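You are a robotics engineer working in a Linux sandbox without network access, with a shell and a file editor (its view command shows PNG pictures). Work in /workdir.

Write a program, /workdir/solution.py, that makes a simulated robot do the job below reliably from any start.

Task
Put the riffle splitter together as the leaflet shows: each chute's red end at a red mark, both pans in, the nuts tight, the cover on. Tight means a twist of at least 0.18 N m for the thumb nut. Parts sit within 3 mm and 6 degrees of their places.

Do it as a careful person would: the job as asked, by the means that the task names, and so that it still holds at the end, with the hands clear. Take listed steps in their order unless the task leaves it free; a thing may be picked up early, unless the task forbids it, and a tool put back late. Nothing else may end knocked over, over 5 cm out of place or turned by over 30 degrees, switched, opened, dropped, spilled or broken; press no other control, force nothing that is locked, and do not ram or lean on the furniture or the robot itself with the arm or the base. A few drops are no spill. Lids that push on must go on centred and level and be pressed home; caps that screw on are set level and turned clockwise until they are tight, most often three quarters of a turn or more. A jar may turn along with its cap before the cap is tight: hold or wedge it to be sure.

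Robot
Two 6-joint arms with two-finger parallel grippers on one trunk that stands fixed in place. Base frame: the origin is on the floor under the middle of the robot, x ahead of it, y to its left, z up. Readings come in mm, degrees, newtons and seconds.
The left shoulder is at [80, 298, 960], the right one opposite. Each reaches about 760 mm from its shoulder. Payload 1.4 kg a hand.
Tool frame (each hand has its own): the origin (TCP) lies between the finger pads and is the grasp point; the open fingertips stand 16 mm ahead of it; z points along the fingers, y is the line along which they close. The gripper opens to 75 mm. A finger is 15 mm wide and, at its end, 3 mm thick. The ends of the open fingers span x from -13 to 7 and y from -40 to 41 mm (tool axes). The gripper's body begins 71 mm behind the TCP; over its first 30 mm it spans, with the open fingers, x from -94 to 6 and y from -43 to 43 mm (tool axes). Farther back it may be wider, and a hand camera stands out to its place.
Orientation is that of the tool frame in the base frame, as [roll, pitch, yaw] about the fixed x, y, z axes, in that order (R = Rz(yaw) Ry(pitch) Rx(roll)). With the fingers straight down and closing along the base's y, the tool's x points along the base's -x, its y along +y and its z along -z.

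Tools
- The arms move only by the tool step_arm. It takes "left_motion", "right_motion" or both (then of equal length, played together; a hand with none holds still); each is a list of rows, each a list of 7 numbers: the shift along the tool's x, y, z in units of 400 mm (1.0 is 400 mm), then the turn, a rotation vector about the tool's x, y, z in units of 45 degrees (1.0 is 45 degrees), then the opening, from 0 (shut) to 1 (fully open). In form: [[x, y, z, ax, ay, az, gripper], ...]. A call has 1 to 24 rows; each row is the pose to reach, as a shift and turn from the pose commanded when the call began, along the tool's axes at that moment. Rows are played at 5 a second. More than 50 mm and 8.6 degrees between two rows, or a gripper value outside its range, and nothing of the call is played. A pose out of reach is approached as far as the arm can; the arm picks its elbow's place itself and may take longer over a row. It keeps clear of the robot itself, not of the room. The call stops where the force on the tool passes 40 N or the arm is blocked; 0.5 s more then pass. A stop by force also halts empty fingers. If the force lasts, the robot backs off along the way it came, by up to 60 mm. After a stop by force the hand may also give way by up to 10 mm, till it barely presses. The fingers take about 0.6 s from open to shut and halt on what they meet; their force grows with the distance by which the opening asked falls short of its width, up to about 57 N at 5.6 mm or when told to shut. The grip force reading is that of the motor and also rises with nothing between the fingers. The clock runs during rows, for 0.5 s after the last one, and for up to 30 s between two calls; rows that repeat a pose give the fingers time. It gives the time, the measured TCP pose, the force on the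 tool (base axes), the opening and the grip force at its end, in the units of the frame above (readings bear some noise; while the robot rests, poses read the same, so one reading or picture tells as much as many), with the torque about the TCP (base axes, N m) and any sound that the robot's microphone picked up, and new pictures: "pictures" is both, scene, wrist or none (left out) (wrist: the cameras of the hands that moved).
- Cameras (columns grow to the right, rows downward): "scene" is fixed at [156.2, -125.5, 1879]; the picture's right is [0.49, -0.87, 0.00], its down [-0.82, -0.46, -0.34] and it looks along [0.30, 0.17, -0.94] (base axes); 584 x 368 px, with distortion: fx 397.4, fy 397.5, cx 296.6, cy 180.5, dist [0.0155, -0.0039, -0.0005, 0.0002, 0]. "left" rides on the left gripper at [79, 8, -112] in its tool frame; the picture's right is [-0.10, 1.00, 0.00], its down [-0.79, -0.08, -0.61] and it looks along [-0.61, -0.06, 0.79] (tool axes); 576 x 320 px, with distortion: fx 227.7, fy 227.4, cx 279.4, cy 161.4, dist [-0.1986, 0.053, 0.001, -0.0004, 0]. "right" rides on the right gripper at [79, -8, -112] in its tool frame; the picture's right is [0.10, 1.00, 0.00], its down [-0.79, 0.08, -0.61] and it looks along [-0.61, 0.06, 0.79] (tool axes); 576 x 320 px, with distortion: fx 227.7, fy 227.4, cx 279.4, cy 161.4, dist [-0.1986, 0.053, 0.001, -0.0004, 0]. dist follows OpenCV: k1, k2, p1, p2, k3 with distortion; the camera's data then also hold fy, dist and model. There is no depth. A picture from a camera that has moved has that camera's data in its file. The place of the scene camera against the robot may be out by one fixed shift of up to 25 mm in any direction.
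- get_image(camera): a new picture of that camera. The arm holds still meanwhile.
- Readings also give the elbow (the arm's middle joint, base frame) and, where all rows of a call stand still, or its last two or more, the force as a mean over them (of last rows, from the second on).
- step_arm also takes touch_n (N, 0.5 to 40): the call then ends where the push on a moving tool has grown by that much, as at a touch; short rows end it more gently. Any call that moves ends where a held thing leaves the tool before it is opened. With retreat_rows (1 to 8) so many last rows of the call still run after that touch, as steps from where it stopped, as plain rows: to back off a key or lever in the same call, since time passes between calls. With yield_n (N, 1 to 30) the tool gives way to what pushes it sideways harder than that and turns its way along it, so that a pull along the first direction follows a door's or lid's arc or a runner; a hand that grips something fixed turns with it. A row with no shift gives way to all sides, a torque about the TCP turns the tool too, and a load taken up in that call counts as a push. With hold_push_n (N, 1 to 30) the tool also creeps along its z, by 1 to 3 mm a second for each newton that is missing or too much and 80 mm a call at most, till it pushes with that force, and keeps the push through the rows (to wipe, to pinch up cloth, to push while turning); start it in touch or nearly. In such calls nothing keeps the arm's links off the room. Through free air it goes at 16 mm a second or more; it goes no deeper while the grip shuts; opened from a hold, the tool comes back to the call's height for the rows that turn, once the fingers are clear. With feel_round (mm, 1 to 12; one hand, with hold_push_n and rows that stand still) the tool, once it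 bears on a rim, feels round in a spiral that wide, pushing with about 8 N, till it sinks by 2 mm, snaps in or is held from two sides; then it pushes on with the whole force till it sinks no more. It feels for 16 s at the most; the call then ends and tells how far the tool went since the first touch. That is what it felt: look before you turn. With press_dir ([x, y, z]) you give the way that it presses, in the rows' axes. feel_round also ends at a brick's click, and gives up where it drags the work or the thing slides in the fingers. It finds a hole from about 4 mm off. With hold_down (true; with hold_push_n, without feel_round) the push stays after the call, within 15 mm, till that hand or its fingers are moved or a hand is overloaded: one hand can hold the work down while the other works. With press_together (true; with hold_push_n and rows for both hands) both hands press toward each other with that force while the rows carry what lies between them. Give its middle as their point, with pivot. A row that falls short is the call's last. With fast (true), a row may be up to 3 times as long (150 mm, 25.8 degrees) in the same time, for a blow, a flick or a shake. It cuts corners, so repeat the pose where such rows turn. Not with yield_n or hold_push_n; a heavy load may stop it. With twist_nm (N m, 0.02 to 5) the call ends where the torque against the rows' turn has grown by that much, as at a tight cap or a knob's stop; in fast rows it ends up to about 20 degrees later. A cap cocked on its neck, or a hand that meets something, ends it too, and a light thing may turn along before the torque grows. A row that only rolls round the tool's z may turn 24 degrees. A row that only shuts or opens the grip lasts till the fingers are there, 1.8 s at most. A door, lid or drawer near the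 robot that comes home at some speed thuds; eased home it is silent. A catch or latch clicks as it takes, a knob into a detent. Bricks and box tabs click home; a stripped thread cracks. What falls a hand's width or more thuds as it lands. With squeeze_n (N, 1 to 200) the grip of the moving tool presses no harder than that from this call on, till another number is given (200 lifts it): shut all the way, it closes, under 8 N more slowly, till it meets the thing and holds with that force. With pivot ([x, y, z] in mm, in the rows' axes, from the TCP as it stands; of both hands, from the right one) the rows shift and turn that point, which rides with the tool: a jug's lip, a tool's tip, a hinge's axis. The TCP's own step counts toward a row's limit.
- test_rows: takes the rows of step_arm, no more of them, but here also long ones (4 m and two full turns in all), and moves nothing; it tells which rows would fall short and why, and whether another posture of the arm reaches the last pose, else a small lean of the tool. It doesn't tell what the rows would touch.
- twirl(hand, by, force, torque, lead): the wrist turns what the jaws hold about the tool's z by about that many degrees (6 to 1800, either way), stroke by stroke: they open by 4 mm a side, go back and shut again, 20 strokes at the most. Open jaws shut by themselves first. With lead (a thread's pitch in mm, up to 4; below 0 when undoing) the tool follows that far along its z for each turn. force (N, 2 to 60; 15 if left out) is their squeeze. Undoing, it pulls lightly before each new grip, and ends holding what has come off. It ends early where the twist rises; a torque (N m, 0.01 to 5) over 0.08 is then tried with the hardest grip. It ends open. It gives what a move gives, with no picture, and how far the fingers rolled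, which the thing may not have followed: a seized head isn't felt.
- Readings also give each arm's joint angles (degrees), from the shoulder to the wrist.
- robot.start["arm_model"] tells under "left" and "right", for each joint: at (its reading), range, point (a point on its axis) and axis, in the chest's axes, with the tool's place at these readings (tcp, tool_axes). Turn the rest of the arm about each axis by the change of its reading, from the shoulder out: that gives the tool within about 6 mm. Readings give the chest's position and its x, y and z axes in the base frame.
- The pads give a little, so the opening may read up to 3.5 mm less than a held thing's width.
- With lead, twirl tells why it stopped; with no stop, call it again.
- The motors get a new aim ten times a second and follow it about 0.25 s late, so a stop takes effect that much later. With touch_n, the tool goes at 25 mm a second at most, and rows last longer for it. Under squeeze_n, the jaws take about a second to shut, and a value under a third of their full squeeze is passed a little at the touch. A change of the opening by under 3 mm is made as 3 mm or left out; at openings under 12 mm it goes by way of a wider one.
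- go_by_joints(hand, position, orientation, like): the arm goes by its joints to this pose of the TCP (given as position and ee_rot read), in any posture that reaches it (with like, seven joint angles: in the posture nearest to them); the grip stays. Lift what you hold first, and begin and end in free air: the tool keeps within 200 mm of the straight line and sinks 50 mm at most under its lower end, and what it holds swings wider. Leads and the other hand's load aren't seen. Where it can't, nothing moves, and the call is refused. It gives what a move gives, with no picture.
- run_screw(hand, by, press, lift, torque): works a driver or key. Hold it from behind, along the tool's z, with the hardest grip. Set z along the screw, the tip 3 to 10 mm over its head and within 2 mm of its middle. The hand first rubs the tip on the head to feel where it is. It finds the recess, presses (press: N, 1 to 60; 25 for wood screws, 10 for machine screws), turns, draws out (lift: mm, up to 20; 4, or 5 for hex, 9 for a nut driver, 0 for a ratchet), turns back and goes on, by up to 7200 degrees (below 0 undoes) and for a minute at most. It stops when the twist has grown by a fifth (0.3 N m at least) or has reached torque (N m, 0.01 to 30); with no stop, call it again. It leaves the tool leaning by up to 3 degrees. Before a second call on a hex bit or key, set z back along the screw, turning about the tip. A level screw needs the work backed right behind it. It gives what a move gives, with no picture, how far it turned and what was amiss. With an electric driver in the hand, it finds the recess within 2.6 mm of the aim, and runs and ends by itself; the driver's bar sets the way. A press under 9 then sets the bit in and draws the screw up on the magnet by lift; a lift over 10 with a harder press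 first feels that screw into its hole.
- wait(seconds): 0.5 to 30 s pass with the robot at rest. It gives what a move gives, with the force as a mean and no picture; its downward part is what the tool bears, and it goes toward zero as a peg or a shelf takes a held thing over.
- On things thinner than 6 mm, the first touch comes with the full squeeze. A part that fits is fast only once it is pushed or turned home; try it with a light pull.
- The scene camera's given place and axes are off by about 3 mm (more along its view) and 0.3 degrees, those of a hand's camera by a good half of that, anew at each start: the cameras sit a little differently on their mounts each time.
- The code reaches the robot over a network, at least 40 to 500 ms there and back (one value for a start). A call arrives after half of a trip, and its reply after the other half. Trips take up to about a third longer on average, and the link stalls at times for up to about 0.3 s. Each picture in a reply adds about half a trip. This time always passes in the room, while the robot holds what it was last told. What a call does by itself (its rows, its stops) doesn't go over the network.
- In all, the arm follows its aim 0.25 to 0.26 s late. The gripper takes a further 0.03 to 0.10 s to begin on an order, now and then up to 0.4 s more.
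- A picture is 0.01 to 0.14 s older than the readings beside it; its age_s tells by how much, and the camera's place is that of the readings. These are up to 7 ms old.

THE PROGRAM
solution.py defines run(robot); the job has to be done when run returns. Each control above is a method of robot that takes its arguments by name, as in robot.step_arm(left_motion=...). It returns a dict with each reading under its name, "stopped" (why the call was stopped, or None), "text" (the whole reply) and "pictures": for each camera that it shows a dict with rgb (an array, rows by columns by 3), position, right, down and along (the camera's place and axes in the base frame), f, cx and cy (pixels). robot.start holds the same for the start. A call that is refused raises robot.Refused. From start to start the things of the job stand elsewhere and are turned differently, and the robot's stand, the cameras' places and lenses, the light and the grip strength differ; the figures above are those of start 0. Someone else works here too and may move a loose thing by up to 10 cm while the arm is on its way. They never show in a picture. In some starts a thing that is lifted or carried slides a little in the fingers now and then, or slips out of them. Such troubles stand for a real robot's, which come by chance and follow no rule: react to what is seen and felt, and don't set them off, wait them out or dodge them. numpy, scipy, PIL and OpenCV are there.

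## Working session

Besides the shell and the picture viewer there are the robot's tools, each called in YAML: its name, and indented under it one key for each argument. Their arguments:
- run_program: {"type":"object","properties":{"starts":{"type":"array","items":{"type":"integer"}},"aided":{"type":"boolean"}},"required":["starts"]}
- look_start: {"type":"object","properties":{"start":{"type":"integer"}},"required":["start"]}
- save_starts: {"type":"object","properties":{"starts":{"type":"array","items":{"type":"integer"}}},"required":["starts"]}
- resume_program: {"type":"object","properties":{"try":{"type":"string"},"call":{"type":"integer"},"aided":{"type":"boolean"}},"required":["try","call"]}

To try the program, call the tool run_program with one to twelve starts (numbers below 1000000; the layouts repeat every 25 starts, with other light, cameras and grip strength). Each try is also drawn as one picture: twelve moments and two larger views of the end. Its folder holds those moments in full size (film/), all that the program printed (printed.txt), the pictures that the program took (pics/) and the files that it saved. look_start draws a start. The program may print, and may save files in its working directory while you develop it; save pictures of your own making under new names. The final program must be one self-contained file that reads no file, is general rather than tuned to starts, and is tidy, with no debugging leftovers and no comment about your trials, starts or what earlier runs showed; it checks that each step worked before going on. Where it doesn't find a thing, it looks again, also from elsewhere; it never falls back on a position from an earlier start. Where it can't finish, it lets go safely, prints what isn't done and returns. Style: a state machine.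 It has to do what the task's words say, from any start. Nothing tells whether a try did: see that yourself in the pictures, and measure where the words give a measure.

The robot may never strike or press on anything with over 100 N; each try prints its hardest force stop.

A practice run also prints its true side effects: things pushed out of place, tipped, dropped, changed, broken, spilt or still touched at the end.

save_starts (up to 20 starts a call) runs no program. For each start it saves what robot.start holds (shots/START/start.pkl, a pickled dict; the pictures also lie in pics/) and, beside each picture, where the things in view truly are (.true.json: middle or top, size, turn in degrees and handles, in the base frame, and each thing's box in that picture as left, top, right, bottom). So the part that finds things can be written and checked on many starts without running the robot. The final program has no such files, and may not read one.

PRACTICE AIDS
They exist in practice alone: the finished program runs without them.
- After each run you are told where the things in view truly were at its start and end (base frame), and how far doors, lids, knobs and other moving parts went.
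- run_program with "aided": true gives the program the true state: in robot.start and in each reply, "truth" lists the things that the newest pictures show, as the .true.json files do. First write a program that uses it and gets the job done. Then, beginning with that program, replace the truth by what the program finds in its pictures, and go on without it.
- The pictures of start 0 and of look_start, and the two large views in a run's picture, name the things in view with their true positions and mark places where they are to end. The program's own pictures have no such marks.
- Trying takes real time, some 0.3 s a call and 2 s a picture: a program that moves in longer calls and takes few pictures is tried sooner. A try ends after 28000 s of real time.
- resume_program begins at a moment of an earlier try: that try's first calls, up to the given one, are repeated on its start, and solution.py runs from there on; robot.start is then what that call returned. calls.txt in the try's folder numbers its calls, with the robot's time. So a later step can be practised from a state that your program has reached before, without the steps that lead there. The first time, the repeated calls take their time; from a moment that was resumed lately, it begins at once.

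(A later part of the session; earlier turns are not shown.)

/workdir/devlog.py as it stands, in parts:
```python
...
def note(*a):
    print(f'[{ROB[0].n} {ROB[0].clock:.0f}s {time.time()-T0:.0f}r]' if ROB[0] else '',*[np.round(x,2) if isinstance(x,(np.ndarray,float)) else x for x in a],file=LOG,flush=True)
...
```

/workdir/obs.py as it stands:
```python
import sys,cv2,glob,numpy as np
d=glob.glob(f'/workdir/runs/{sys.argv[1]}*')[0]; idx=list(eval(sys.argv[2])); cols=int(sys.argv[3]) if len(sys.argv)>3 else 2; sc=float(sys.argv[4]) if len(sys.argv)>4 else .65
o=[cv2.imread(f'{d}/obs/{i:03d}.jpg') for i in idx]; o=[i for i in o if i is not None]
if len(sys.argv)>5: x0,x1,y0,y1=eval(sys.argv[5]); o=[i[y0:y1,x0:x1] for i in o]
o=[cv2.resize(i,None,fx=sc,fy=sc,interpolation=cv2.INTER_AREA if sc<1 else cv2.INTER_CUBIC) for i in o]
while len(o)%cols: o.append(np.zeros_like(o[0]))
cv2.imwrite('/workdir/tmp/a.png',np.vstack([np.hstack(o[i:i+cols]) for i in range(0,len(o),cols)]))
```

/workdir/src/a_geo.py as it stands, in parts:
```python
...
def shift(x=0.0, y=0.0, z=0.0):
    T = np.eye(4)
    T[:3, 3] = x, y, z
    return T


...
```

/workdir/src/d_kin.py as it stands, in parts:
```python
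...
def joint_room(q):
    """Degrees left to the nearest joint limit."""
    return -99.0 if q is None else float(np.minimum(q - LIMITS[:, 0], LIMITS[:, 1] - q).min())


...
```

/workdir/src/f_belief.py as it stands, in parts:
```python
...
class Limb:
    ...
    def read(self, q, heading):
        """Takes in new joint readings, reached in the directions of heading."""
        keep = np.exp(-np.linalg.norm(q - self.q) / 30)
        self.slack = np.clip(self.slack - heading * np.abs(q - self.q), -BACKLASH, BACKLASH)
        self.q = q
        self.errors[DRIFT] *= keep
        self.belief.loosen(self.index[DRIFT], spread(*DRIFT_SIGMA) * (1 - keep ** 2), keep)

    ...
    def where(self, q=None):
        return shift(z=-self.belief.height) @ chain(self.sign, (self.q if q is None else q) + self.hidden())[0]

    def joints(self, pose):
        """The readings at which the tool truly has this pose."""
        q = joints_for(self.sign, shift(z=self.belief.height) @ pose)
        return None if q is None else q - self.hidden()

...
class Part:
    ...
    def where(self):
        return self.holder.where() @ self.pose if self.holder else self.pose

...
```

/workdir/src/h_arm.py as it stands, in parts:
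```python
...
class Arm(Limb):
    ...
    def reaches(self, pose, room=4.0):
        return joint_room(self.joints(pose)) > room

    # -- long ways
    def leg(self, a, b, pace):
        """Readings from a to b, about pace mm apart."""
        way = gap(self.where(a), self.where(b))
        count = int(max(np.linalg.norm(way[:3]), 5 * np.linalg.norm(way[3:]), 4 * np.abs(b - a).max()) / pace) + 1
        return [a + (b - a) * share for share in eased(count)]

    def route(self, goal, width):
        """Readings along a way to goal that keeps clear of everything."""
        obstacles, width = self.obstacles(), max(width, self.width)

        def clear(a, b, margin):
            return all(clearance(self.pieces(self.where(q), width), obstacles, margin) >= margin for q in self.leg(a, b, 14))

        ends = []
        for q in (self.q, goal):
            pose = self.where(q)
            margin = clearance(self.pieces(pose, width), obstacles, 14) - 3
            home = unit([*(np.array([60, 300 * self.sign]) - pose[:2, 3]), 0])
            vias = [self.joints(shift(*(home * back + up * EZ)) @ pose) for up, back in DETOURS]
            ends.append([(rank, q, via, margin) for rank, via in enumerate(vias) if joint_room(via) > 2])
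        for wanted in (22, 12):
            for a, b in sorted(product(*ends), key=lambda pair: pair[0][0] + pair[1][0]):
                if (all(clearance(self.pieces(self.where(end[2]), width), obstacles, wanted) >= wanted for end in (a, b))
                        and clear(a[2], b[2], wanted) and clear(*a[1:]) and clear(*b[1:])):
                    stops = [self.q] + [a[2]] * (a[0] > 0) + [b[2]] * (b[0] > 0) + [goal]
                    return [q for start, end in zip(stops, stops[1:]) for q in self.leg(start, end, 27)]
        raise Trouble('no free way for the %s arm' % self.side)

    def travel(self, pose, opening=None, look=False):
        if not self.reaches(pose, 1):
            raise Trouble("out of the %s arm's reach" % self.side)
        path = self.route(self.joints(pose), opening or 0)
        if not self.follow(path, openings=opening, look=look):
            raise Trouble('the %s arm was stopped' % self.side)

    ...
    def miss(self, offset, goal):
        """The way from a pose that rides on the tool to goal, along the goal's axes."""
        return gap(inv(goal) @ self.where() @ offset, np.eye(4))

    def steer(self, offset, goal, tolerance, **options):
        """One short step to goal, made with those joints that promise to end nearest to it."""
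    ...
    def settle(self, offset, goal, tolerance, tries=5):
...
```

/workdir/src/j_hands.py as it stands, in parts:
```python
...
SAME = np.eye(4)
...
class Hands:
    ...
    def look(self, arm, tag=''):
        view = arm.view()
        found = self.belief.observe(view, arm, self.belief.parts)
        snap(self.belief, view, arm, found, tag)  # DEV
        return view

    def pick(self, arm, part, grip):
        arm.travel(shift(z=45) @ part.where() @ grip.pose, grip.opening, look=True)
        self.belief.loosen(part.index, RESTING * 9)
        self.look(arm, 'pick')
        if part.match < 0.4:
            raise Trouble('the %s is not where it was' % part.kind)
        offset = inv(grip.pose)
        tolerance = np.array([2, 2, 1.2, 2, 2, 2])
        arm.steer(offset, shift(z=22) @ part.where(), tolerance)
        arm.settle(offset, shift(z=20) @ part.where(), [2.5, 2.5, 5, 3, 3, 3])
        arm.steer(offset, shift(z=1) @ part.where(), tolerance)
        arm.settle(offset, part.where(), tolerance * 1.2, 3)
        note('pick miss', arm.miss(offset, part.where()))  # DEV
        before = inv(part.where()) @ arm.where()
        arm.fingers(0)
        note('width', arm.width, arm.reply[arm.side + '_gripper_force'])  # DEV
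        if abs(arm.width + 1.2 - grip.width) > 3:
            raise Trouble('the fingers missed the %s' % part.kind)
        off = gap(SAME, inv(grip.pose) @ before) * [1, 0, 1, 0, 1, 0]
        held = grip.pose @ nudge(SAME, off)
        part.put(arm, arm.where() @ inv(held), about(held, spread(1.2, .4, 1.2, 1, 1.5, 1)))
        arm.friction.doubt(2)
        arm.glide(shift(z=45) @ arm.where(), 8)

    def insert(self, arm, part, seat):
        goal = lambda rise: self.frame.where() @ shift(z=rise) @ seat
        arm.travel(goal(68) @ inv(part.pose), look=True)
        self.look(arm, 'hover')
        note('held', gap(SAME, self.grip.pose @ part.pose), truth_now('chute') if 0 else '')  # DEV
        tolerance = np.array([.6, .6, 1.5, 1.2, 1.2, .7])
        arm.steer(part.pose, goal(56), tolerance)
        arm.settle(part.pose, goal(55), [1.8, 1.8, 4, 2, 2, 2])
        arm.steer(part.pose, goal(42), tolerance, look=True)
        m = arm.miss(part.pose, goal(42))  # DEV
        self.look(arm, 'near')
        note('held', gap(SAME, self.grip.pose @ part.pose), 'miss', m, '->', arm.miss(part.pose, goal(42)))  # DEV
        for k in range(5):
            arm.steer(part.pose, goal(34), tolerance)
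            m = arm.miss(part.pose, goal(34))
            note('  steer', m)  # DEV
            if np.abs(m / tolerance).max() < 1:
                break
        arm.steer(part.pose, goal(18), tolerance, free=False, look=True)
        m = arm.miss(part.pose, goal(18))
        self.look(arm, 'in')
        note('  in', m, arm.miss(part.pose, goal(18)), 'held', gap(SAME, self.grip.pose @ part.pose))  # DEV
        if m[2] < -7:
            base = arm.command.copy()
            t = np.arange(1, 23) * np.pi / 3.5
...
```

```bash
cd /workdir; cut -c1-170 runs/010_start0/log.txt; python3 obs.py 010 "range(3,15)" 3 .5
```

```text
[0 0s 0r] pic 1 fingers fingers:54/0.63
[0 0s 0r] pic 2 fingers fingers:54/1.00
[3 8s 9r] pic 3 cal frame:209/0.83
[4 10s 13r] pic 4 cal frame:234/0.74
[5 14s 17r] pic 5 cal frame:212/0.82
[5 14s 17r] === chute [364. 160.] seat 81.14 lean 20.0 cost 0.4
[6 19s 22r] pic 6 pick frame:201/0.77 chute:53/0.74 chute:32/1.00 chute:14/0.50
[10 28s 31r] pick miss [0.23 1.35 0.99 0.6  0.32 0.17]
[11 29s 32r] width 13.3 56.8
[13 36s 45r] pic 7 hover frame:205/0.83 chute:26/0.46 chute:15/0.67 chute:10/0.70 pan:95/0.53 pan:95/0.40 cover:30/0.83 nut:15/0.93
[13 36s 45r] held [ 0.53  0.22  1.38  0.15  0.41 -0.09] 
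[15 41s 54r] pic 8 near frame:225/0.86 chute:25/0.48 chute:18/0.67 chute:10/0.70 pan:95/0.54 pan:95/0.40 cover:22/0.86 nut:13/0.77
[15 41s 54r] held [0.39 0.51 1.4  0.41 0.51 0.12] miss [-1.24  0.75 -2.77 -0.22 -0.13 -0.03] -> [-1.43  1.12 -3.02 -0.34 -0.18 -0.21]
[16 43s 58r]   steer [-0.05 -0.39  3.11 -0.63 -0.17 -0.29]
[17 45s 61r]   steer [-0.18  0.41  2.67 -0.51 -0.09 -0.01]
[18 46s 63r]   steer [-1.24  0.55 -1.48 -0.21  0.3   0.1 ]
[19 47s 65r]   steer [ 0.26  0.5  -0.77 -0.22  0.1   0.1 ]
[20 50s 71r] pic 9 in frame:239/0.85 chute:9/0.89 chute:26/0.69 chute:11/0.91 pan:90/0.48 pan:97/0.34 cover:18/0.61 nut:10/0.90
[20 50s 71r]   in [ 0.49 -0.43 -2.5  -0.13  0.4   0.22] [ 1.09  0.14 -1.66 -0.09  0.22  0.45] held [0.38 0.49 1.37 0.36 0.55 0.07]
[22 53s 75r] pic 10 placed frame:230/0.81 chute:22/0.50 chute:7/0.71 chute:7/0.57 pan:91/0.60 pan:95/0.44 cover:29/0.86 nut:15/0.87
[22 53s 75r] PLACED [ 0.02  0.16 -0.22 -0.57  0.28 -0.12] 0.5
[22 53s 75r] === chute [384. 345.] seat 45.08 lean 20.0 cost 0.4
[23 58s 80r] pic 11 pick frame:198/0.55 chute:41/0.63 chute:52/0.73 chute:43/0.60 chute:52/0.50 chute:10/0.80 chute:22/0.50 chute:33/0.55 chute:36/0.53 chute:33/0.55 pan:
[26 65s 90r] pick miss [ 0.72 -0.3  -1.04  0.05 -0.66  0.15]
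[27 66s 91r] width 13.3 57.2
[29 74s 106r] pic 12 hover frame:222/0.81 chute:32/0.34 chute:17/0.71 chute:14/0.64 chute:8/0.62 pan:75/0.51 pan:95/0.41 hopper:21/0.52 cover:48/0.71 nut:16/1.00
[29 74s 106r] held [-0.4  -0.11 -1.9  -0.13  0.17 -0.06] 
[31 79s 115r] pic 13 near frame:228/0.80 chute:34/0.41 chute:12/0.67 chute:19/0.68 chute:7/0.71 pan:66/0.53 pan:95/0.39 cover:40/0.75 nut:16/0.88
[31 79s 115r] held [-0.58 -0.14 -1.97 -0.18  0.42 -0.09] miss [ 0.87 -0.34  0.11 -0.36 -0.36 -0.14] -> [ 0.79  0.82  0.5  -0.33 -0.52  0.04]
[32 81s 119r]   steer [ 0.99 -0.29  0.92 -0.6  -0.5  -0.09]
[33 82s 121r]   steer [-1.14 -0.34 -0.6  -0.48  0.11 -0.1 ]
[34 83s 123r]   steer [-0.87 -0.53 -0.08 -0.76  0.12 -0.22]
[35 85s 125r]   steer [-1.02 -1.09 -0.07 -0.76  0.12  0.09]
[36 86s 127r]   steer [-0.66 -0.47 -0.07 -0.76  0.12  0.19]
[37 88s 133r] pic 14 in frame:255/0.82 chute:36/0.56 chute:11/0.64 chute:22/0.68 chute:7/0.86 pan:65/0.46 pan:96/0.35 cover:29/0.76 nut:9/1.00
[37 88s 133r]   in [-0.69 -0.33 -4.45 -0.54  0.3   0.07] [-0.76 -0.56 -4.4  -0.57  0.11  0.13] held [-0.72 -0.12 -2.02 -0.16  0.59 -0.12]
[39 92s 139r] pic 15 placed frame:211/0.79 chute:28/0.46 chute:22/0.50 chute:5/0.60 pan:61/0.57 pan:95/0.43 hopper:12/0.25 cover:46/0.72 nut:16/0.88
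[39 92s 139r] PLACED [ 0.02 -0.04 -0.07  0.14  0.21 -0.14] 0.5
[39 92s 139r] === chute [454.36 325.66] seat 9.02 lean 20.0 cost 0.4
[40 96s 144r] pic 16 pick frame:171/0.64 chute:5/0.40 chute:45/0.58 chute:50/0.72 chute:9/0.11 chute:15/0.47 chute:26/0.81 chute:29/0.66 chute:43/0.60 chute:49/0.35 chute
[43 104s 152r] pick miss [-1.03 -0.78 -0.57  1.17 -1.84  0.26]
[44 105s 154r] width 13.3 56.9
[45 107s 157r] TROUBLE out of the left arm's reach
[45 107s 157r] robot real 151.29
```

View /workdir/tmp/a.png

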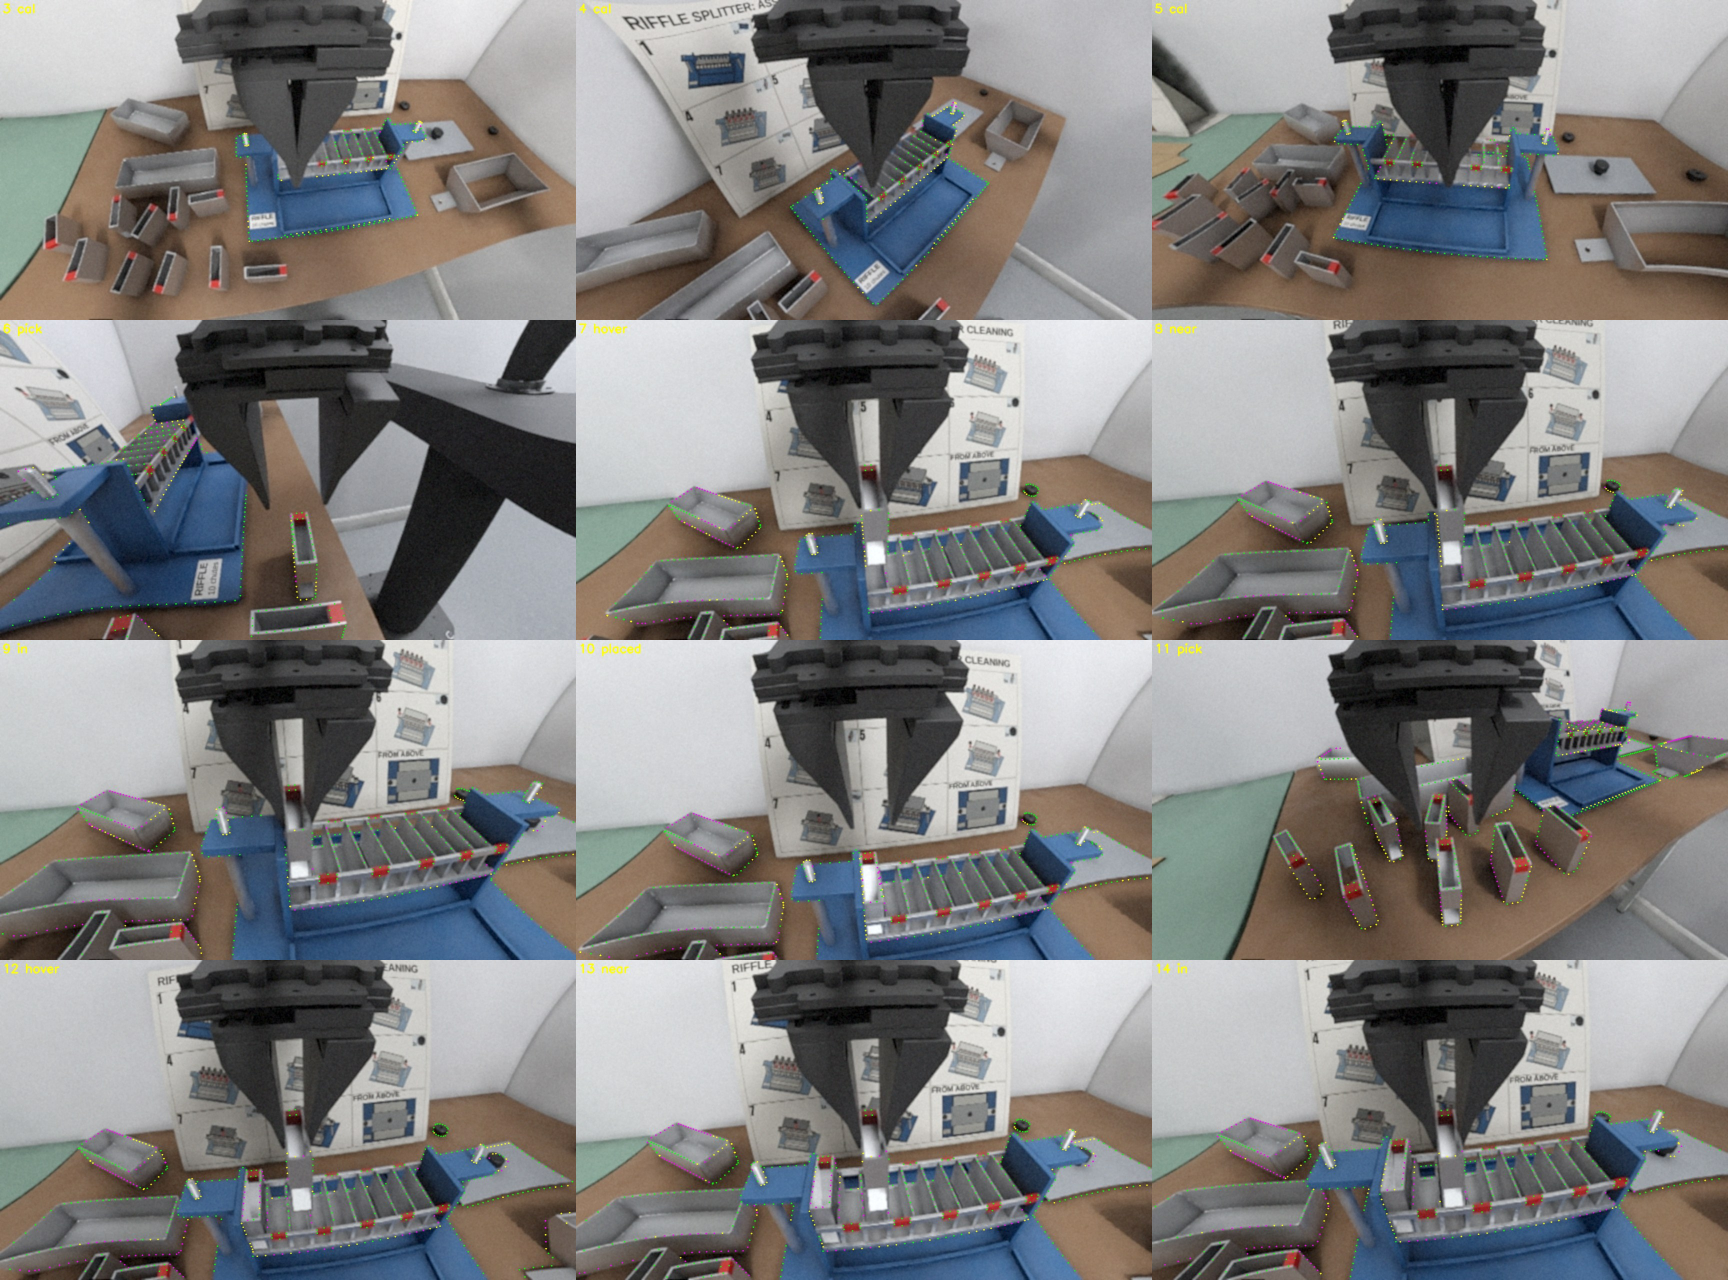

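```bash
cd /workdir; python3 - <<'E'
s=open('src/h_arm.py').read()
s=s.replace("""        return joint_room(self.joints(pose)) > room
""","""        \"\"\"Whether pose leaves each joint that much room, and the elbow three times as much before it is straight.\"\"\"
        q = self.joints(pose)
        return joint_room(q) > room and q[2] > LIMITS[2, 0] + 3 * room
""").replace("self.leg(start, end, 27)","self.leg(start, end, 36)").replace("if not self.reaches(pose, 1):","if not self.reaches(pose, 0):")
open('src/h_arm.py','w').write(s)
s=open('src/j_hands.py').read()
s=s.replace("""        arm.steer(offset, shift(z=22) @ part.where(), tolerance)
        arm.settle(offset, shift(z=20) @ part.where(), [2.5, 2.5, 5, 3, 3, 3])
        arm.steer(offset, shift(z=1) @ part.where(), tolerance)
        arm.settle(offset, part.where(), tolerance * 1.2, 3)
""","""        note('pick hover miss', arm.miss(offset, shift(z=36) @ part.where()))  # DEV
        arm.settle(offset, shift(z=28) @ part.where(), [6, 5, 18, 5, 5, 5])
        arm.steer(offset, part.where(), tolerance)
        arm.settle(offset, part.where(), [3, 3, 2, 3, 3, 3], 3)
""").replace("arm.travel(shift(z=45) @ part.where()","arm.travel(shift(z=36) @ part.where()")
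s=s.replace("""        arm.steer(part.pose, goal(56), tolerance)
        arm.settle(part.pose, goal(55), [1.8, 1.8, 4, 2, 2, 2])
        arm.steer(part.pose, goal(42), tolerance, look=True)
        m = arm.miss(part.pose, goal(42))  # DEV
        self.look(arm, 'near')
        note('held', gap(SAME, self.grip.pose @ part.pose), 'miss', m, '->', arm.miss(part.pose, goal(42)))  # DEV
        for k in range(5):
""","""        arm.settle(part.pose, goal(57), [2, 2, 7, 2, 2, 2])
        for k in range(4):
""").replace("if np.abs(m / tolerance).max() < 1:","if np.abs(m / [.8, .7, 3, 1.5, 1.5, 1]).max() < 1:").replace("goal(34)","goal(35)")
open('src/j_hands.py','w').write(s)
E
```

```text
(no output)
```

run_program:
  starts: [0,5,16,22]

```text
start 0: the program ran to its end; ended at 274 s after 102 calls; force stops 0; side effects: none; picture: runs/011_start0/film.png
truly, at the start (base frame, mm): splitter frame middle [513.0, 34.0, 805.0], turned -92.0 degrees; chute middle [364.0, 160.0, 765.0], turned 175.0 degrees; chute middle [380.0, 222.0, 765.0], turned 85.0 degrees; chute middle [379.0, 289.0, 765.0], turned 72.0 degrees; chute middle [384.0, 345.0, 765.0], turned -109.0 degrees; chute middle [411.0, 417.0, 765.0], turned 94.0 degrees; chute middle [481.0, 234.0, 765.0], turned -176.0 degrees; chute middle [478.0, 283.0, 765.0], turned 90.0 degrees; chute middle [454.0, 326.0, 765.0], turned -119.0 degrees; chute middle [475.0, 378.0, 765.0], turned -83.0 degrees; chute middle [457.0, 470.0, 765.0], turned 115.0 degrees; catch pan middle [551.0, 309.0, 761.0], turned -91.0 degrees; catch pan middle [698.0, 376.0, 761.0], turned -119.0 degrees; hopper middle [422.0, -292.0, 763.0], turned 91.0 degrees; dust cover middle [564.0, -236.0, 756.0],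 turned -91.0 degrees; thumb nut middle [672.0, -215.0, 748.0], turned 116.0 degrees
truly, at the end (base frame, mm): splitter frame middle [513.0, 34.0, 805.0], turned -93.0 degrees; chute middle [487.0, 211.0, 747.0], turned 129.0 degrees; chute middle [586.0, 167.0, 755.0], turned -110.0 degrees; chute middle [389.0, 286.0, 747.0], turned -76.0 degrees; chute middle [515.0, 80.0, 827.0], turned -93.0 degrees; chute middle [411.0, 417.0, 765.0], turned 94.0 degrees; chute middle [513.0, 44.0, 827.0], turned -93.0 degrees; chute middle [478.0, 283.0, 765.0], turned 90.0 degrees; chute middle [512.0, 8.0, 827.0], turned -92.0 degrees; chute middle [510.0, -29.0, 827.0], turned -92.0 degrees; chute middle [457.0, 470.0, 765.0], turned 115.0 degrees; catch pan middle [551.0, 313.0, 761.0], turned -92.0 degrees; catch pan middle [698.0, 376.0, 761.0], turned -119.0 degrees; hopper middle [422.0, -292.0, 763.0], turned 91.0 degrees; dust cover middle [564.0, -236.0, 756.0], turned -91.0 degrees; thumb nut middle [672.0, -215.0, 748.0], turned 116.0 degrees

start 5: the program crashed; ended at 4 s after 2 calls; force stops 0; side effects: none; picture: runs/011_start5/film.png
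truly, at the start (base frame, mm): splitter frame middle [524.0, 16.0, 805.0], turned -91.0 degrees; chute middle [388.0, 205.0, 765.0], turned -166.0 degrees; chute middle [339.0, 257.0, 765.0], turned 168.0 degrees; chute middle [378.0, 325.0, 765.0], turned 179.0 degrees; chute middle [378.0, 419.0, 765.0], turned -83.0 degrees; chute middle [424.0, 463.0, 765.0], turned 87.0 degrees; chute middle [468.0, 200.0, 765.0], turned 60.0 degrees; chute middle [450.0, 260.0, 765.0], turned -7.0 degrees; chute middle [417.0, 330.0, 765.0], turned 11.0 degrees; chute middle [472.0, 371.0, 765.0], turned -98.0 degrees; chute middle [531.0, 455.0, 765.0], turned -81.0 degrees; catch pan middle [584.0, 301.0, 761.0], turned -90.0 degrees; catch pan middle [668.0, 350.0, 761.0], turned -92.0 degrees; hopper middle [409.0, -334.0, 763.0], turned -89.0 degrees; dust cover middle [540.0, -257.0, 756.0], turned -88.0 degrees; thumb nut middle [641.0, -255.0, 748.0], turned -99.0 degrees
truly, at the end (base frame, mm): splitter frame middle [524.0, 16.0, 805.0], turned -91.0 degrees; chute middle [388.0, 205.0, 765.0], turned -166.0 degrees; chute middle [339.0, 257.0, 765.0], turned 168.0 degrees; chute middle [378.0, 325.0, 765.0], turned 179.0 degrees; chute middle [378.0, 419.0, 765.0], turned -83.0 degrees; chute middle [424.0, 463.0, 765.0], turned 87.0 degrees; chute middle [468.0, 200.0, 765.0], turned 60.0 degrees; chute middle [450.0, 260.0, 765.0], turned -7.0 degrees; chute middle [417.0, 330.0, 765.0], turned 11.0 degrees; chute middle [472.0, 371.0, 765.0], turned -98.0 degrees; chute middle [531.0, 455.0, 765.0], turned -81.0 degrees; catch pan middle [584.0, 301.0, 761.0], turned -90.0 degrees; catch pan middle [668.0, 350.0, 761.0], turned -92.0 degrees; hopper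 middle [409.0, -334.0, 763.0], turned -89.0 degrees; dust cover middle [540.0, -257.0, 756.0], turned -88.0 degrees; thumb nut middle [641.0, -255.0, 748.0], turned -99.0 degrees
Traceback (most recent call last):
  File "solution.py", line 3, in run
    H=begin(robot,which_start()); B=H.belief; arm=H.left
  File "<string>", line 12, in begin
  File "/workdir/src/h_arm.py", line 184, in travel
    raise Trouble("out of the %s arm's reach" % self.side)
<run_path>.Trouble: out of the left arm's reach

start 16: the program ran to its end; ended at 319 s after 124 calls; force stops 0; side effects: xr chute6 is still touched; picture: runs/011_start16/film.png
truly, at the start (base frame, mm): splitter frame middle [517.0, 39.0, 805.0], turned -93.0 degrees; chute middle [371.0, 228.0, 765.0], turned -92.0 degrees; chute middle [374.0, 279.0, 765.0], turned -14.0 degrees; chute middle [379.0, 338.0, 765.0], turned 100.0 degrees; chute middle [396.0, 414.0, 765.0], turned -89.0 degrees; chute middle [357.0, 468.0, 765.0], turned -144.0 degrees; chute middle [459.0, 244.0, 765.0], turned -76.0 degrees; chute middle [471.0, 287.0, 765.0], turned 89.0 degrees; chute middle [472.0, 325.0, 765.0], turned -90.0 degrees; chute middle [506.0, 422.0, 765.0], turned -77.0 degrees; chute middle [534.0, 474.0, 765.0], turned -112.0 degrees; catch pan middle [575.0, 292.0, 761.0], turned -97.0 degrees; catch pan middle [701.0, 362.0, 761.0], turned -112.0 degrees; hopper middle [421.0, -276.0, 763.0], turned 94.0 degrees; dust cover middle [543.0, -270.0, 756.0], turned -90.0 degrees; thumb nut middle [655.0, -285.0, 748.0], turned 9.0 degrees
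truly, at the end (base frame, mm): splitter frame middle [517.0, 39.0, 805.0], turned -93.0 degrees; chute middle [521.0, 94.0, 846.0], turned -93.0 degrees; chute middle [526.0, 121.0, 856.0], turned -93.0 degrees; chute middle [526.0, 60.0, 854.0], turned 87.0 degrees; chute middle [518.0, 48.0, 827.0], turned -93.0 degrees; chute middle [516.0, 13.0, 827.0], turned -93.0 degrees; chute middle [514.0, -24.0, 827.0], turned -93.0 degrees; chute middle [526.0, 61.0, 905.0], turned 89.0 degrees; chute middle [472.0, 325.0, 765.0], turned -90.0 degrees; chute middle [506.0, 422.0, 765.0], turned -77.0 degrees; chute middle [534.0, 474.0, 765.0], turned -112.0 degrees; catch pan middle [575.0, 292.0, 761.0], turned -97.0 degrees; catch pan middle [701.0, 362.0, 761.0], turned -112.0 degrees; hopper middle [421.0, -276.0, 763.0], turned 94.0 degrees; dust cover middle [543.0, -270.0, 756.0], turned -90.0 degrees; thumb nut middle [655.0, -285.0, 748.0], turned 9.0 degrees

start 22: the program crashed; ended at 4 s after 2 calls; force stops 0; side effects: none; picture: runs/011_start22/film.png
truly, at the start (base frame, mm): splitter frame middle [526.0, 27.0, 805.0], turned 92.0 degrees; chute middle [391.0, 150.0, 765.0], turned -19.0 degrees; chute middle [369.0, 281.0, 765.0], turned 91.0 degrees; chute middle [368.0, 247.0, 765.0], turned 90.0 degrees; chute middle [407.0, 355.0, 765.0], turned -85.0 degrees; chute middle [425.0, 428.0, 765.0], turned 46.0 degrees; chute middle [385.0, 207.0, 765.0], turned 73.0 degrees; chute middle [449.0, 275.0, 765.0], turned 161.0 degrees; chute middle [486.0, 338.0, 765.0], turned -105.0 degrees; chute middle [490.0, 375.0, 765.0], turned -94.0 degrees; chute middle [423.0, 484.0, 765.0], turned -88.0 degrees; catch pan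 middle [568.0, 340.0, 761.0], turned -90.0 degrees; catch pan middle [706.0, 396.0, 761.0], turned -111.0 degrees; hopper middle [428.0, -343.0, 763.0], turned -91.0 degrees; dust cover middle [576.0, -267.0, 756.0], turned -93.0 degrees; thumb nut middle [749.0, -234.0, 748.0], turned -105.0 degrees
truly, at the end (base frame, mm): splitter frame middle [526.0, 27.0, 805.0], turned 92.0 degrees; chute middle [391.0, 150.0, 765.0], turned -19.0 degrees; chute middle [369.0, 281.0, 765.0], turned 91.0 degrees; chute middle [368.0, 247.0, 765.0], turned 90.0 degrees; chute middle [407.0, 355.0, 765.0], turned -85.0 degrees; chute middle [425.0, 428.0, 765.0], turned 46.0 degrees; chute middle [385.0, 207.0, 765.0], turned 73.0 degrees; chute middle [449.0, 275.0, 765.0], turned 161.0 degrees; chute middle [486.0, 338.0, 765.0], turned -105.0 degrees; chute middle [490.0, 375.0, 765.0], turned -94.0 degrees; chute middle [423.0, 484.0, 765.0], turned -88.0 degrees; catch pan middle [568.0, 340.0, 761.0], turned -90.0 degrees; catch pan middle [706.0, 396.0, 761.0], turned -111.0 degrees; hopper middle [428.0, -343.0, 763.0], turned -91.0 degrees; dust cover middle [576.0, -267.0, 756.0], turned -93.0 degrees; thumb nut middle [749.0, -234.0, 748.0], turned -105.0 degrees
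Traceback (most recent call last):
  File "solution.py", line 3, in run
    H=begin(robot,which_start()); B=H.belief; arm=H.left
  File "<string>", line 12, in begin
  File "/workdir/src/h_arm.py", line 184, in travel
    raise Trouble("out of the %s arm's reach" % self.side)
<run_path>.Trouble: out of the left arm's reach
```

```bash
cd /workdir; for d in runs/01[1-4]*; do echo $d; grep -E "===|PLACED| in |wiggled |TROUBLE|STOP|robot real|KEY" $d/log.txt | grep -v " pic " | cut -c1-150 | awk '{ $2=""; $3=""; print }'; tail -1 $d/log.txt; done
```

```text
runs/011_start0
[5   === chute [364. 160.] seat 81.14 lean 20.0 cost 0.4
[18   in [ -1.71 0.45 -12.46 -0.2 -0. -0.3 ] [ -1.65 1.54 -13.17 -0.14 -0.1 0.09] held [-0.09 0.06 1.56 -0.01 0.12 -0.41]
[19   wiggled [ -2.4 1.78 -13.29 0.17 0.5 0.59]
[21   PLACED [-0.02 0.38 -0.06 -0.35 -0.05 -0.13] 0.22
[21   === chute [384. 345.] seat 45.08 lean 20.0 cost 0.4
[30   in [-1.39 0.47 -2.57 0.45 0.15 -0.24] [-1.26 0.32 -1.53 0.4 -0.12 -0.19] held [-0.07 -0.49 -1.13 -0.47 0.58 0.02]
[32   PLACED [ 0.07 -0.01 0.27 0.02 0.39 -0.18] 0.36
[32   === chute [481.26 234.07] seat 9.02 lean 30.0 cost 0.73
[47   in [ 0.98 -0.45 -6.19 0.46 0.26 -0.07] [ 1.18 -0.35 -5.28 0.45 0.1 0.09] held [-0.99 0.1 0.32 -0.06 -0.4 0.25]
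[49   PLACED [-0.01 0.08 -0.18 -0.25 0.04 0.03] 0.36
[49   === chute [453.56 325.65] seat -27.04 lean 30.0 cost 0.73
[61   in [-0.01 -0.22 -4.41 0.32 0.25 0.28] [-1.33 -0.44 -4.71 0.4 0.38 0.43] held [-1.6 -0.18 -1.68 -0.28 -1.44 0.2 ]
[63   PLACED [ 0.07 0.09 0.45 -0.32 0.23 0.03] 0.32
[63   === chute [473.55 378.37] seat -63.1 lean 38.0 cost 1.0
[73   in [-1.57 0.14 -4.09 0.69 1.08 -0.12] [-2.42 1.1 -3.97 0.58 1.45 0.27] held [ 0.47 0.11 -2.89 0.03 -0.99 -0.09]
[75   PLACED [-0. -0.01 0.06 0.08 -0.02 -0.06] 0.62
[75   === chute [378.53 220.54] seat 63.1 lean 20.0 cost 0.4
[91   in [ 4.48 -21.3 -28.49 -3.61 -0.72 0.23] [ 3.74 -21.35 -27.2 -3.56 -0.55 0.24] held [0.19 0.13 0.07 0.03 0.57 0.2 ]
[92   wiggled [ 6.66 -21.72 -27.81 -3.67 -1.15 0.19]
[94   STOPPED stopped in row 7 (left hand): the held thing left the tool; the commanded pose is now the measured one
[94   PLACED [ 0.02 -0.77 3.96 2.46 -0.03 -0.03] 0.39
[94   === chute [377.69 288.06] seat 27.04 lean 20.0 cost 0.4
[102   TROUBLE the fingers missed the chute
[102   robot real 423.16
[102 274s 436r] robot real 423.16
runs/011_start16
[5   === chute [374. 279.] seat 81.14 lean 20.0 cost 0.4
[17   in [ -1.95 1.05 -12.84 0.9 0.86 0.23] [ -1.73 1.21 -12.1 0.92 0.89 0.27] held [ 0.8 -0.36 -1.2 -0.32 -0.43 -0.14]
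[18   wiggled [ -7.4 4.9 -11.75 1.86 2.24 0.69]
[20   PLACED [-0.13 0.16 -1.1 -0.58 -0.3 0.02] 0.05
[20   === chute [370.85 227.98] seat 45.08 lean 20.0 cost 0.4
[36   in [ 1.21 -0.34 -13.35 0.74 0.95 0.05] [ 1.52 -0.69 -12.6 0.64 0.93 0.22] held [ 0.44 -0.43 0.01 -0.4 -0.59 -0.15]
[37   wiggled [ 0.4 1.91 -12.31 1.5 1.07 0.62]
[39   PLACED [-0.03 -0.1 -0.17 0.35 -0.04 0.02] 0.04
[39   === chute [396.22 414.71] seat 9.02 lean 30.0 cost 0.73
[47   in [-1.88 1.09 -2.8 0.66 0.73 -0.44] [-2.07 0.38 -2.15 0.43 0.7 -0.5 ] held [ 0.21 0.13 -1.78 0.02 -0.48 0.11]
[49   PLACED [ 0.03 -0.02 0.54 0.06 -0.03 0.02] 0.48
[49   === chute [357.2 468.18] seat -27.04 lean 30.0 cost 0.73
[66   in [ -0.48 0.72 -12.13 0.09 -0.76 0.39] [ -0.02 0.82 -11.11 -0.14 -0.88 0.53] held [-0.74 -0.08 1.47 -0.08 -0.19 -0.15]
[67   wiggled [-2.01 0.82 -7.96 0.08 -0.48 0.61]
[69   PLACED [ 0.04 0.1 0.44 -0.3 -0.02 0.03] 0.36
[69   === chute [460.62 243.86] seat -63.1 lean 38.0 cost 1.0
[81   in [-0.59 -0.06 0.81 0.08 -1.09 -0.19] [-0.34 0.21 2.37 -0.02 -1.09 -0.09] held [-1.19 -0.15 -1.51 -0.13 -0.91 -0.05]
[83   PLACED [ 0.02 0. 0.27 -0.02 0.18 0.03] 0.58
[83   === chute [379.52 338.03] seat 63.1 lean 20.0 cost 0.4
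[101   STOPPED stopped in row 16 (left hand): the arm was blocked; the commanded pose is now the measured one
[101   in [ 21.59 3.01 -44.04 0.29 -5.93 -0.94] [ 21.79 3.07 -45.24 0.13 -5.99 -1.03] held [-1.85 0.11 1.8 0.1 1.03 0.02
[102   wiggled [ 22.25 3.56 -46.17 0.21 -6.2 -1.06]
[104   PLACED [-0.06 0.07 -0.29 -0.25 -0.27 0. ] 0.0
[104   === chute [472.4 286.99] seat 27.04 lean 30.0 cost 0.73
[121   in [ 7.89 6.84 -21.57 1.88 -1.86 -0.22] [ 9.01 10.11 -23.73 2.25 -2.06 -0.45] held [-1.71 0.06 0.3 0.05 2.78 0.01
[122   wiggled [ 11.84 10.07 -23.92 2.33 -2.87 -0.35]
[124   PLACED [-0. 0.52 0.02 -1.81 -0.01 0.07] 0.12
[124   robot real 531.12
[124 319s 546r] robot real 531.12
runs/011_start22
[0 0s 0r] pic 2 fingers fingers:54/0.98
runs/011_start5
[0 0s 0r] pic 2 fingers fingers:54/0.98
```

```bash
cd /workdir; sed -n 6,42p runs/011_start16/log.txt | cut -c1-120; python3 obs.py 011_start16 "(7,8,9,10,12,13,14,15)" 4 1.1 "(400,800,250,640)"
```

```text
[5 14s 14r] === chute [374. 279.] seat 81.14 lean 20.0 cost 0.4
[6 18s 20r] pic 6 pick frame:23/1.00 chute:58/0.69 chute:37/0.76 chute:32/0.78 chute:15/0.80 chute:52/0.52 chute:34/0.62
[6 18s 20r] pick hover miss [ 2.5   4.18 -1.43  0.27 -0.07 -1.13]
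[7 22s 24r] pick miss [ 0.08 -1.73 -1.7  -0.65  0.12 -0.28]
[8 24s 25r] width 13.1 59.1
[11 32s 41r] pic 7 hover frame:215/0.84 chute:26/0.58 chute:7/0.43 chute:4/1.00 chute:4/0.50 chute:5/0.60 pan:84/0.61 pa
[11 32s 41r] held [ 0.65 -0.37 -1.21 -0.32 -0.28 -0.12] 
[13 36s 48r]   steer [ 3.19 -0.31  2.47  0.26 -0.93 -0.12]
[14 38s 51r]   steer [ 1.61  0.06  3.02  0.48 -0.54 -0.15]
[15 39s 52r]   steer [ 1.02  0.27  2.6   0.52 -0.44 -0.06]
[16 41s 54r]   steer [ 0.44  0.27  1.38  0.54 -0.24  0.04]
[17 43s 59r] pic 8 in frame:244/0.86 chute:13/0.62 chute:7/0.43 chute:9/0.56 chute:7/0.86 pan:95/0.56 pan:90/0.43 cover:
[17 43s 59r]   in [ -1.95   1.05 -12.84   0.9    0.86   0.23] [ -1.73   1.21 -12.1    0.92   0.89   0.27] held [ 0.8  -0
[18 49s 68r] pic 9 wiggled frame:240/0.85 chute:14/0.57 chute:6/0.50 pan:96/0.55 pan:90/0.42 cover:20/1.00 nut:10/0.90
[18 49s 68r]   wiggled [ -7.4    4.9  -11.75   1.86   2.24   0.69]
[20 52s 73r] pic 10 placed frame:220/0.82 chute:22/0.05 pan:83/0.59 pan:95/0.43 cover:36/1.00 nut:16/0.88
[20 52s 73r] PLACED [-0.13  0.16 -1.1  -0.58 -0.3   0.02] 0.05
[20 52s 73r] === chute [370.85 227.98] seat 45.08 lean 20.0 cost 0.4
[21 56s 78r] pic 11 pick frame:182/0.74 chute:47/0.47 chute:52/0.69 chute:40/0.62 chute:16/0.62 chute:21/0.48 chute:25/0
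[21 56s 78r] pick hover miss [-6.16 -2.21 -5.72 -0.7   0.81 -1.06]
[24 63s 86r] pick miss [ 0.25 -0.08  0.02 -0.05 -0.31 -0.08]
[25 64s 88r] width 13.1 58.8
[27 70s 97r] pic 12 hover frame:225/0.80 chute:23/0.48 chute:29/0.21 pan:77/0.57 pan:95/0.47 hopper:12/0.25 cover:46/1.0
[27 70s 97r] held [ 0.39 -0.44  0.05 -0.4  -0.49 -0.13] 
[32 80s 108r]   steer [-4.29  0.56 -6.56  0.34  0.91 -0.08]
[33 82s 111r]   steer [-4.56  1.51 -3.92  0.55  0.93 -0.01]
[34 84s 113r]   steer [-1.68  0.8   0.82  0.51  0.34  0.09]
[35 85s 115r]   steer [-1.67  0.71  0.5   0.51  0.44  0.09]
[36 87s 120r] pic 13 in frame:247/0.80 chute:12/0.58 chute:27/0.04 chute:8/0.50 chute:7/0.43 pan:80/0.60 pan:88/0.44 cov
[36 87s 120r]   in [  1.21  -0.34 -13.35   0.74   0.95   0.05] [  1.52  -0.69 -12.6    0.64   0.93   0.22] held [ 0.44 -
[37 93s 128r] pic 14 wiggled frame:251/0.82 chute:12/0.67 chute:35/0.03 chute:6/0.33 chute:7/0.43 pan:78/0.63 pan:88/0.4
[37 93s 128r]   wiggled [  0.4    1.91 -12.31   1.5    1.07   0.62]
[39 96s 133r] pic 15 placed frame:208/0.73 chute:25/0.04 chute:24/0.04 pan:78/0.58 pan:95/0.39 hopper:14/0.36 cover:52/1
[39 96s 133r] PLACED [-0.03 -0.1  -0.17  0.35 -0.04  0.02] 0.04
[39 96s 133r] === chute [396.22 414.71] seat 9.02 lean 30.0 cost 0.73
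[40 102s 139r] pic 16 pick frame:82/0.78 chute:54/0.76 chute:55/0.62 chute:52/0.67 chute:30/0.93 chute:21/0.71 chute:30/
[40 102s 139r] pick hover miss [ 4.36 -0.98 -1.2   0.48 -0.53 -0.89]
```

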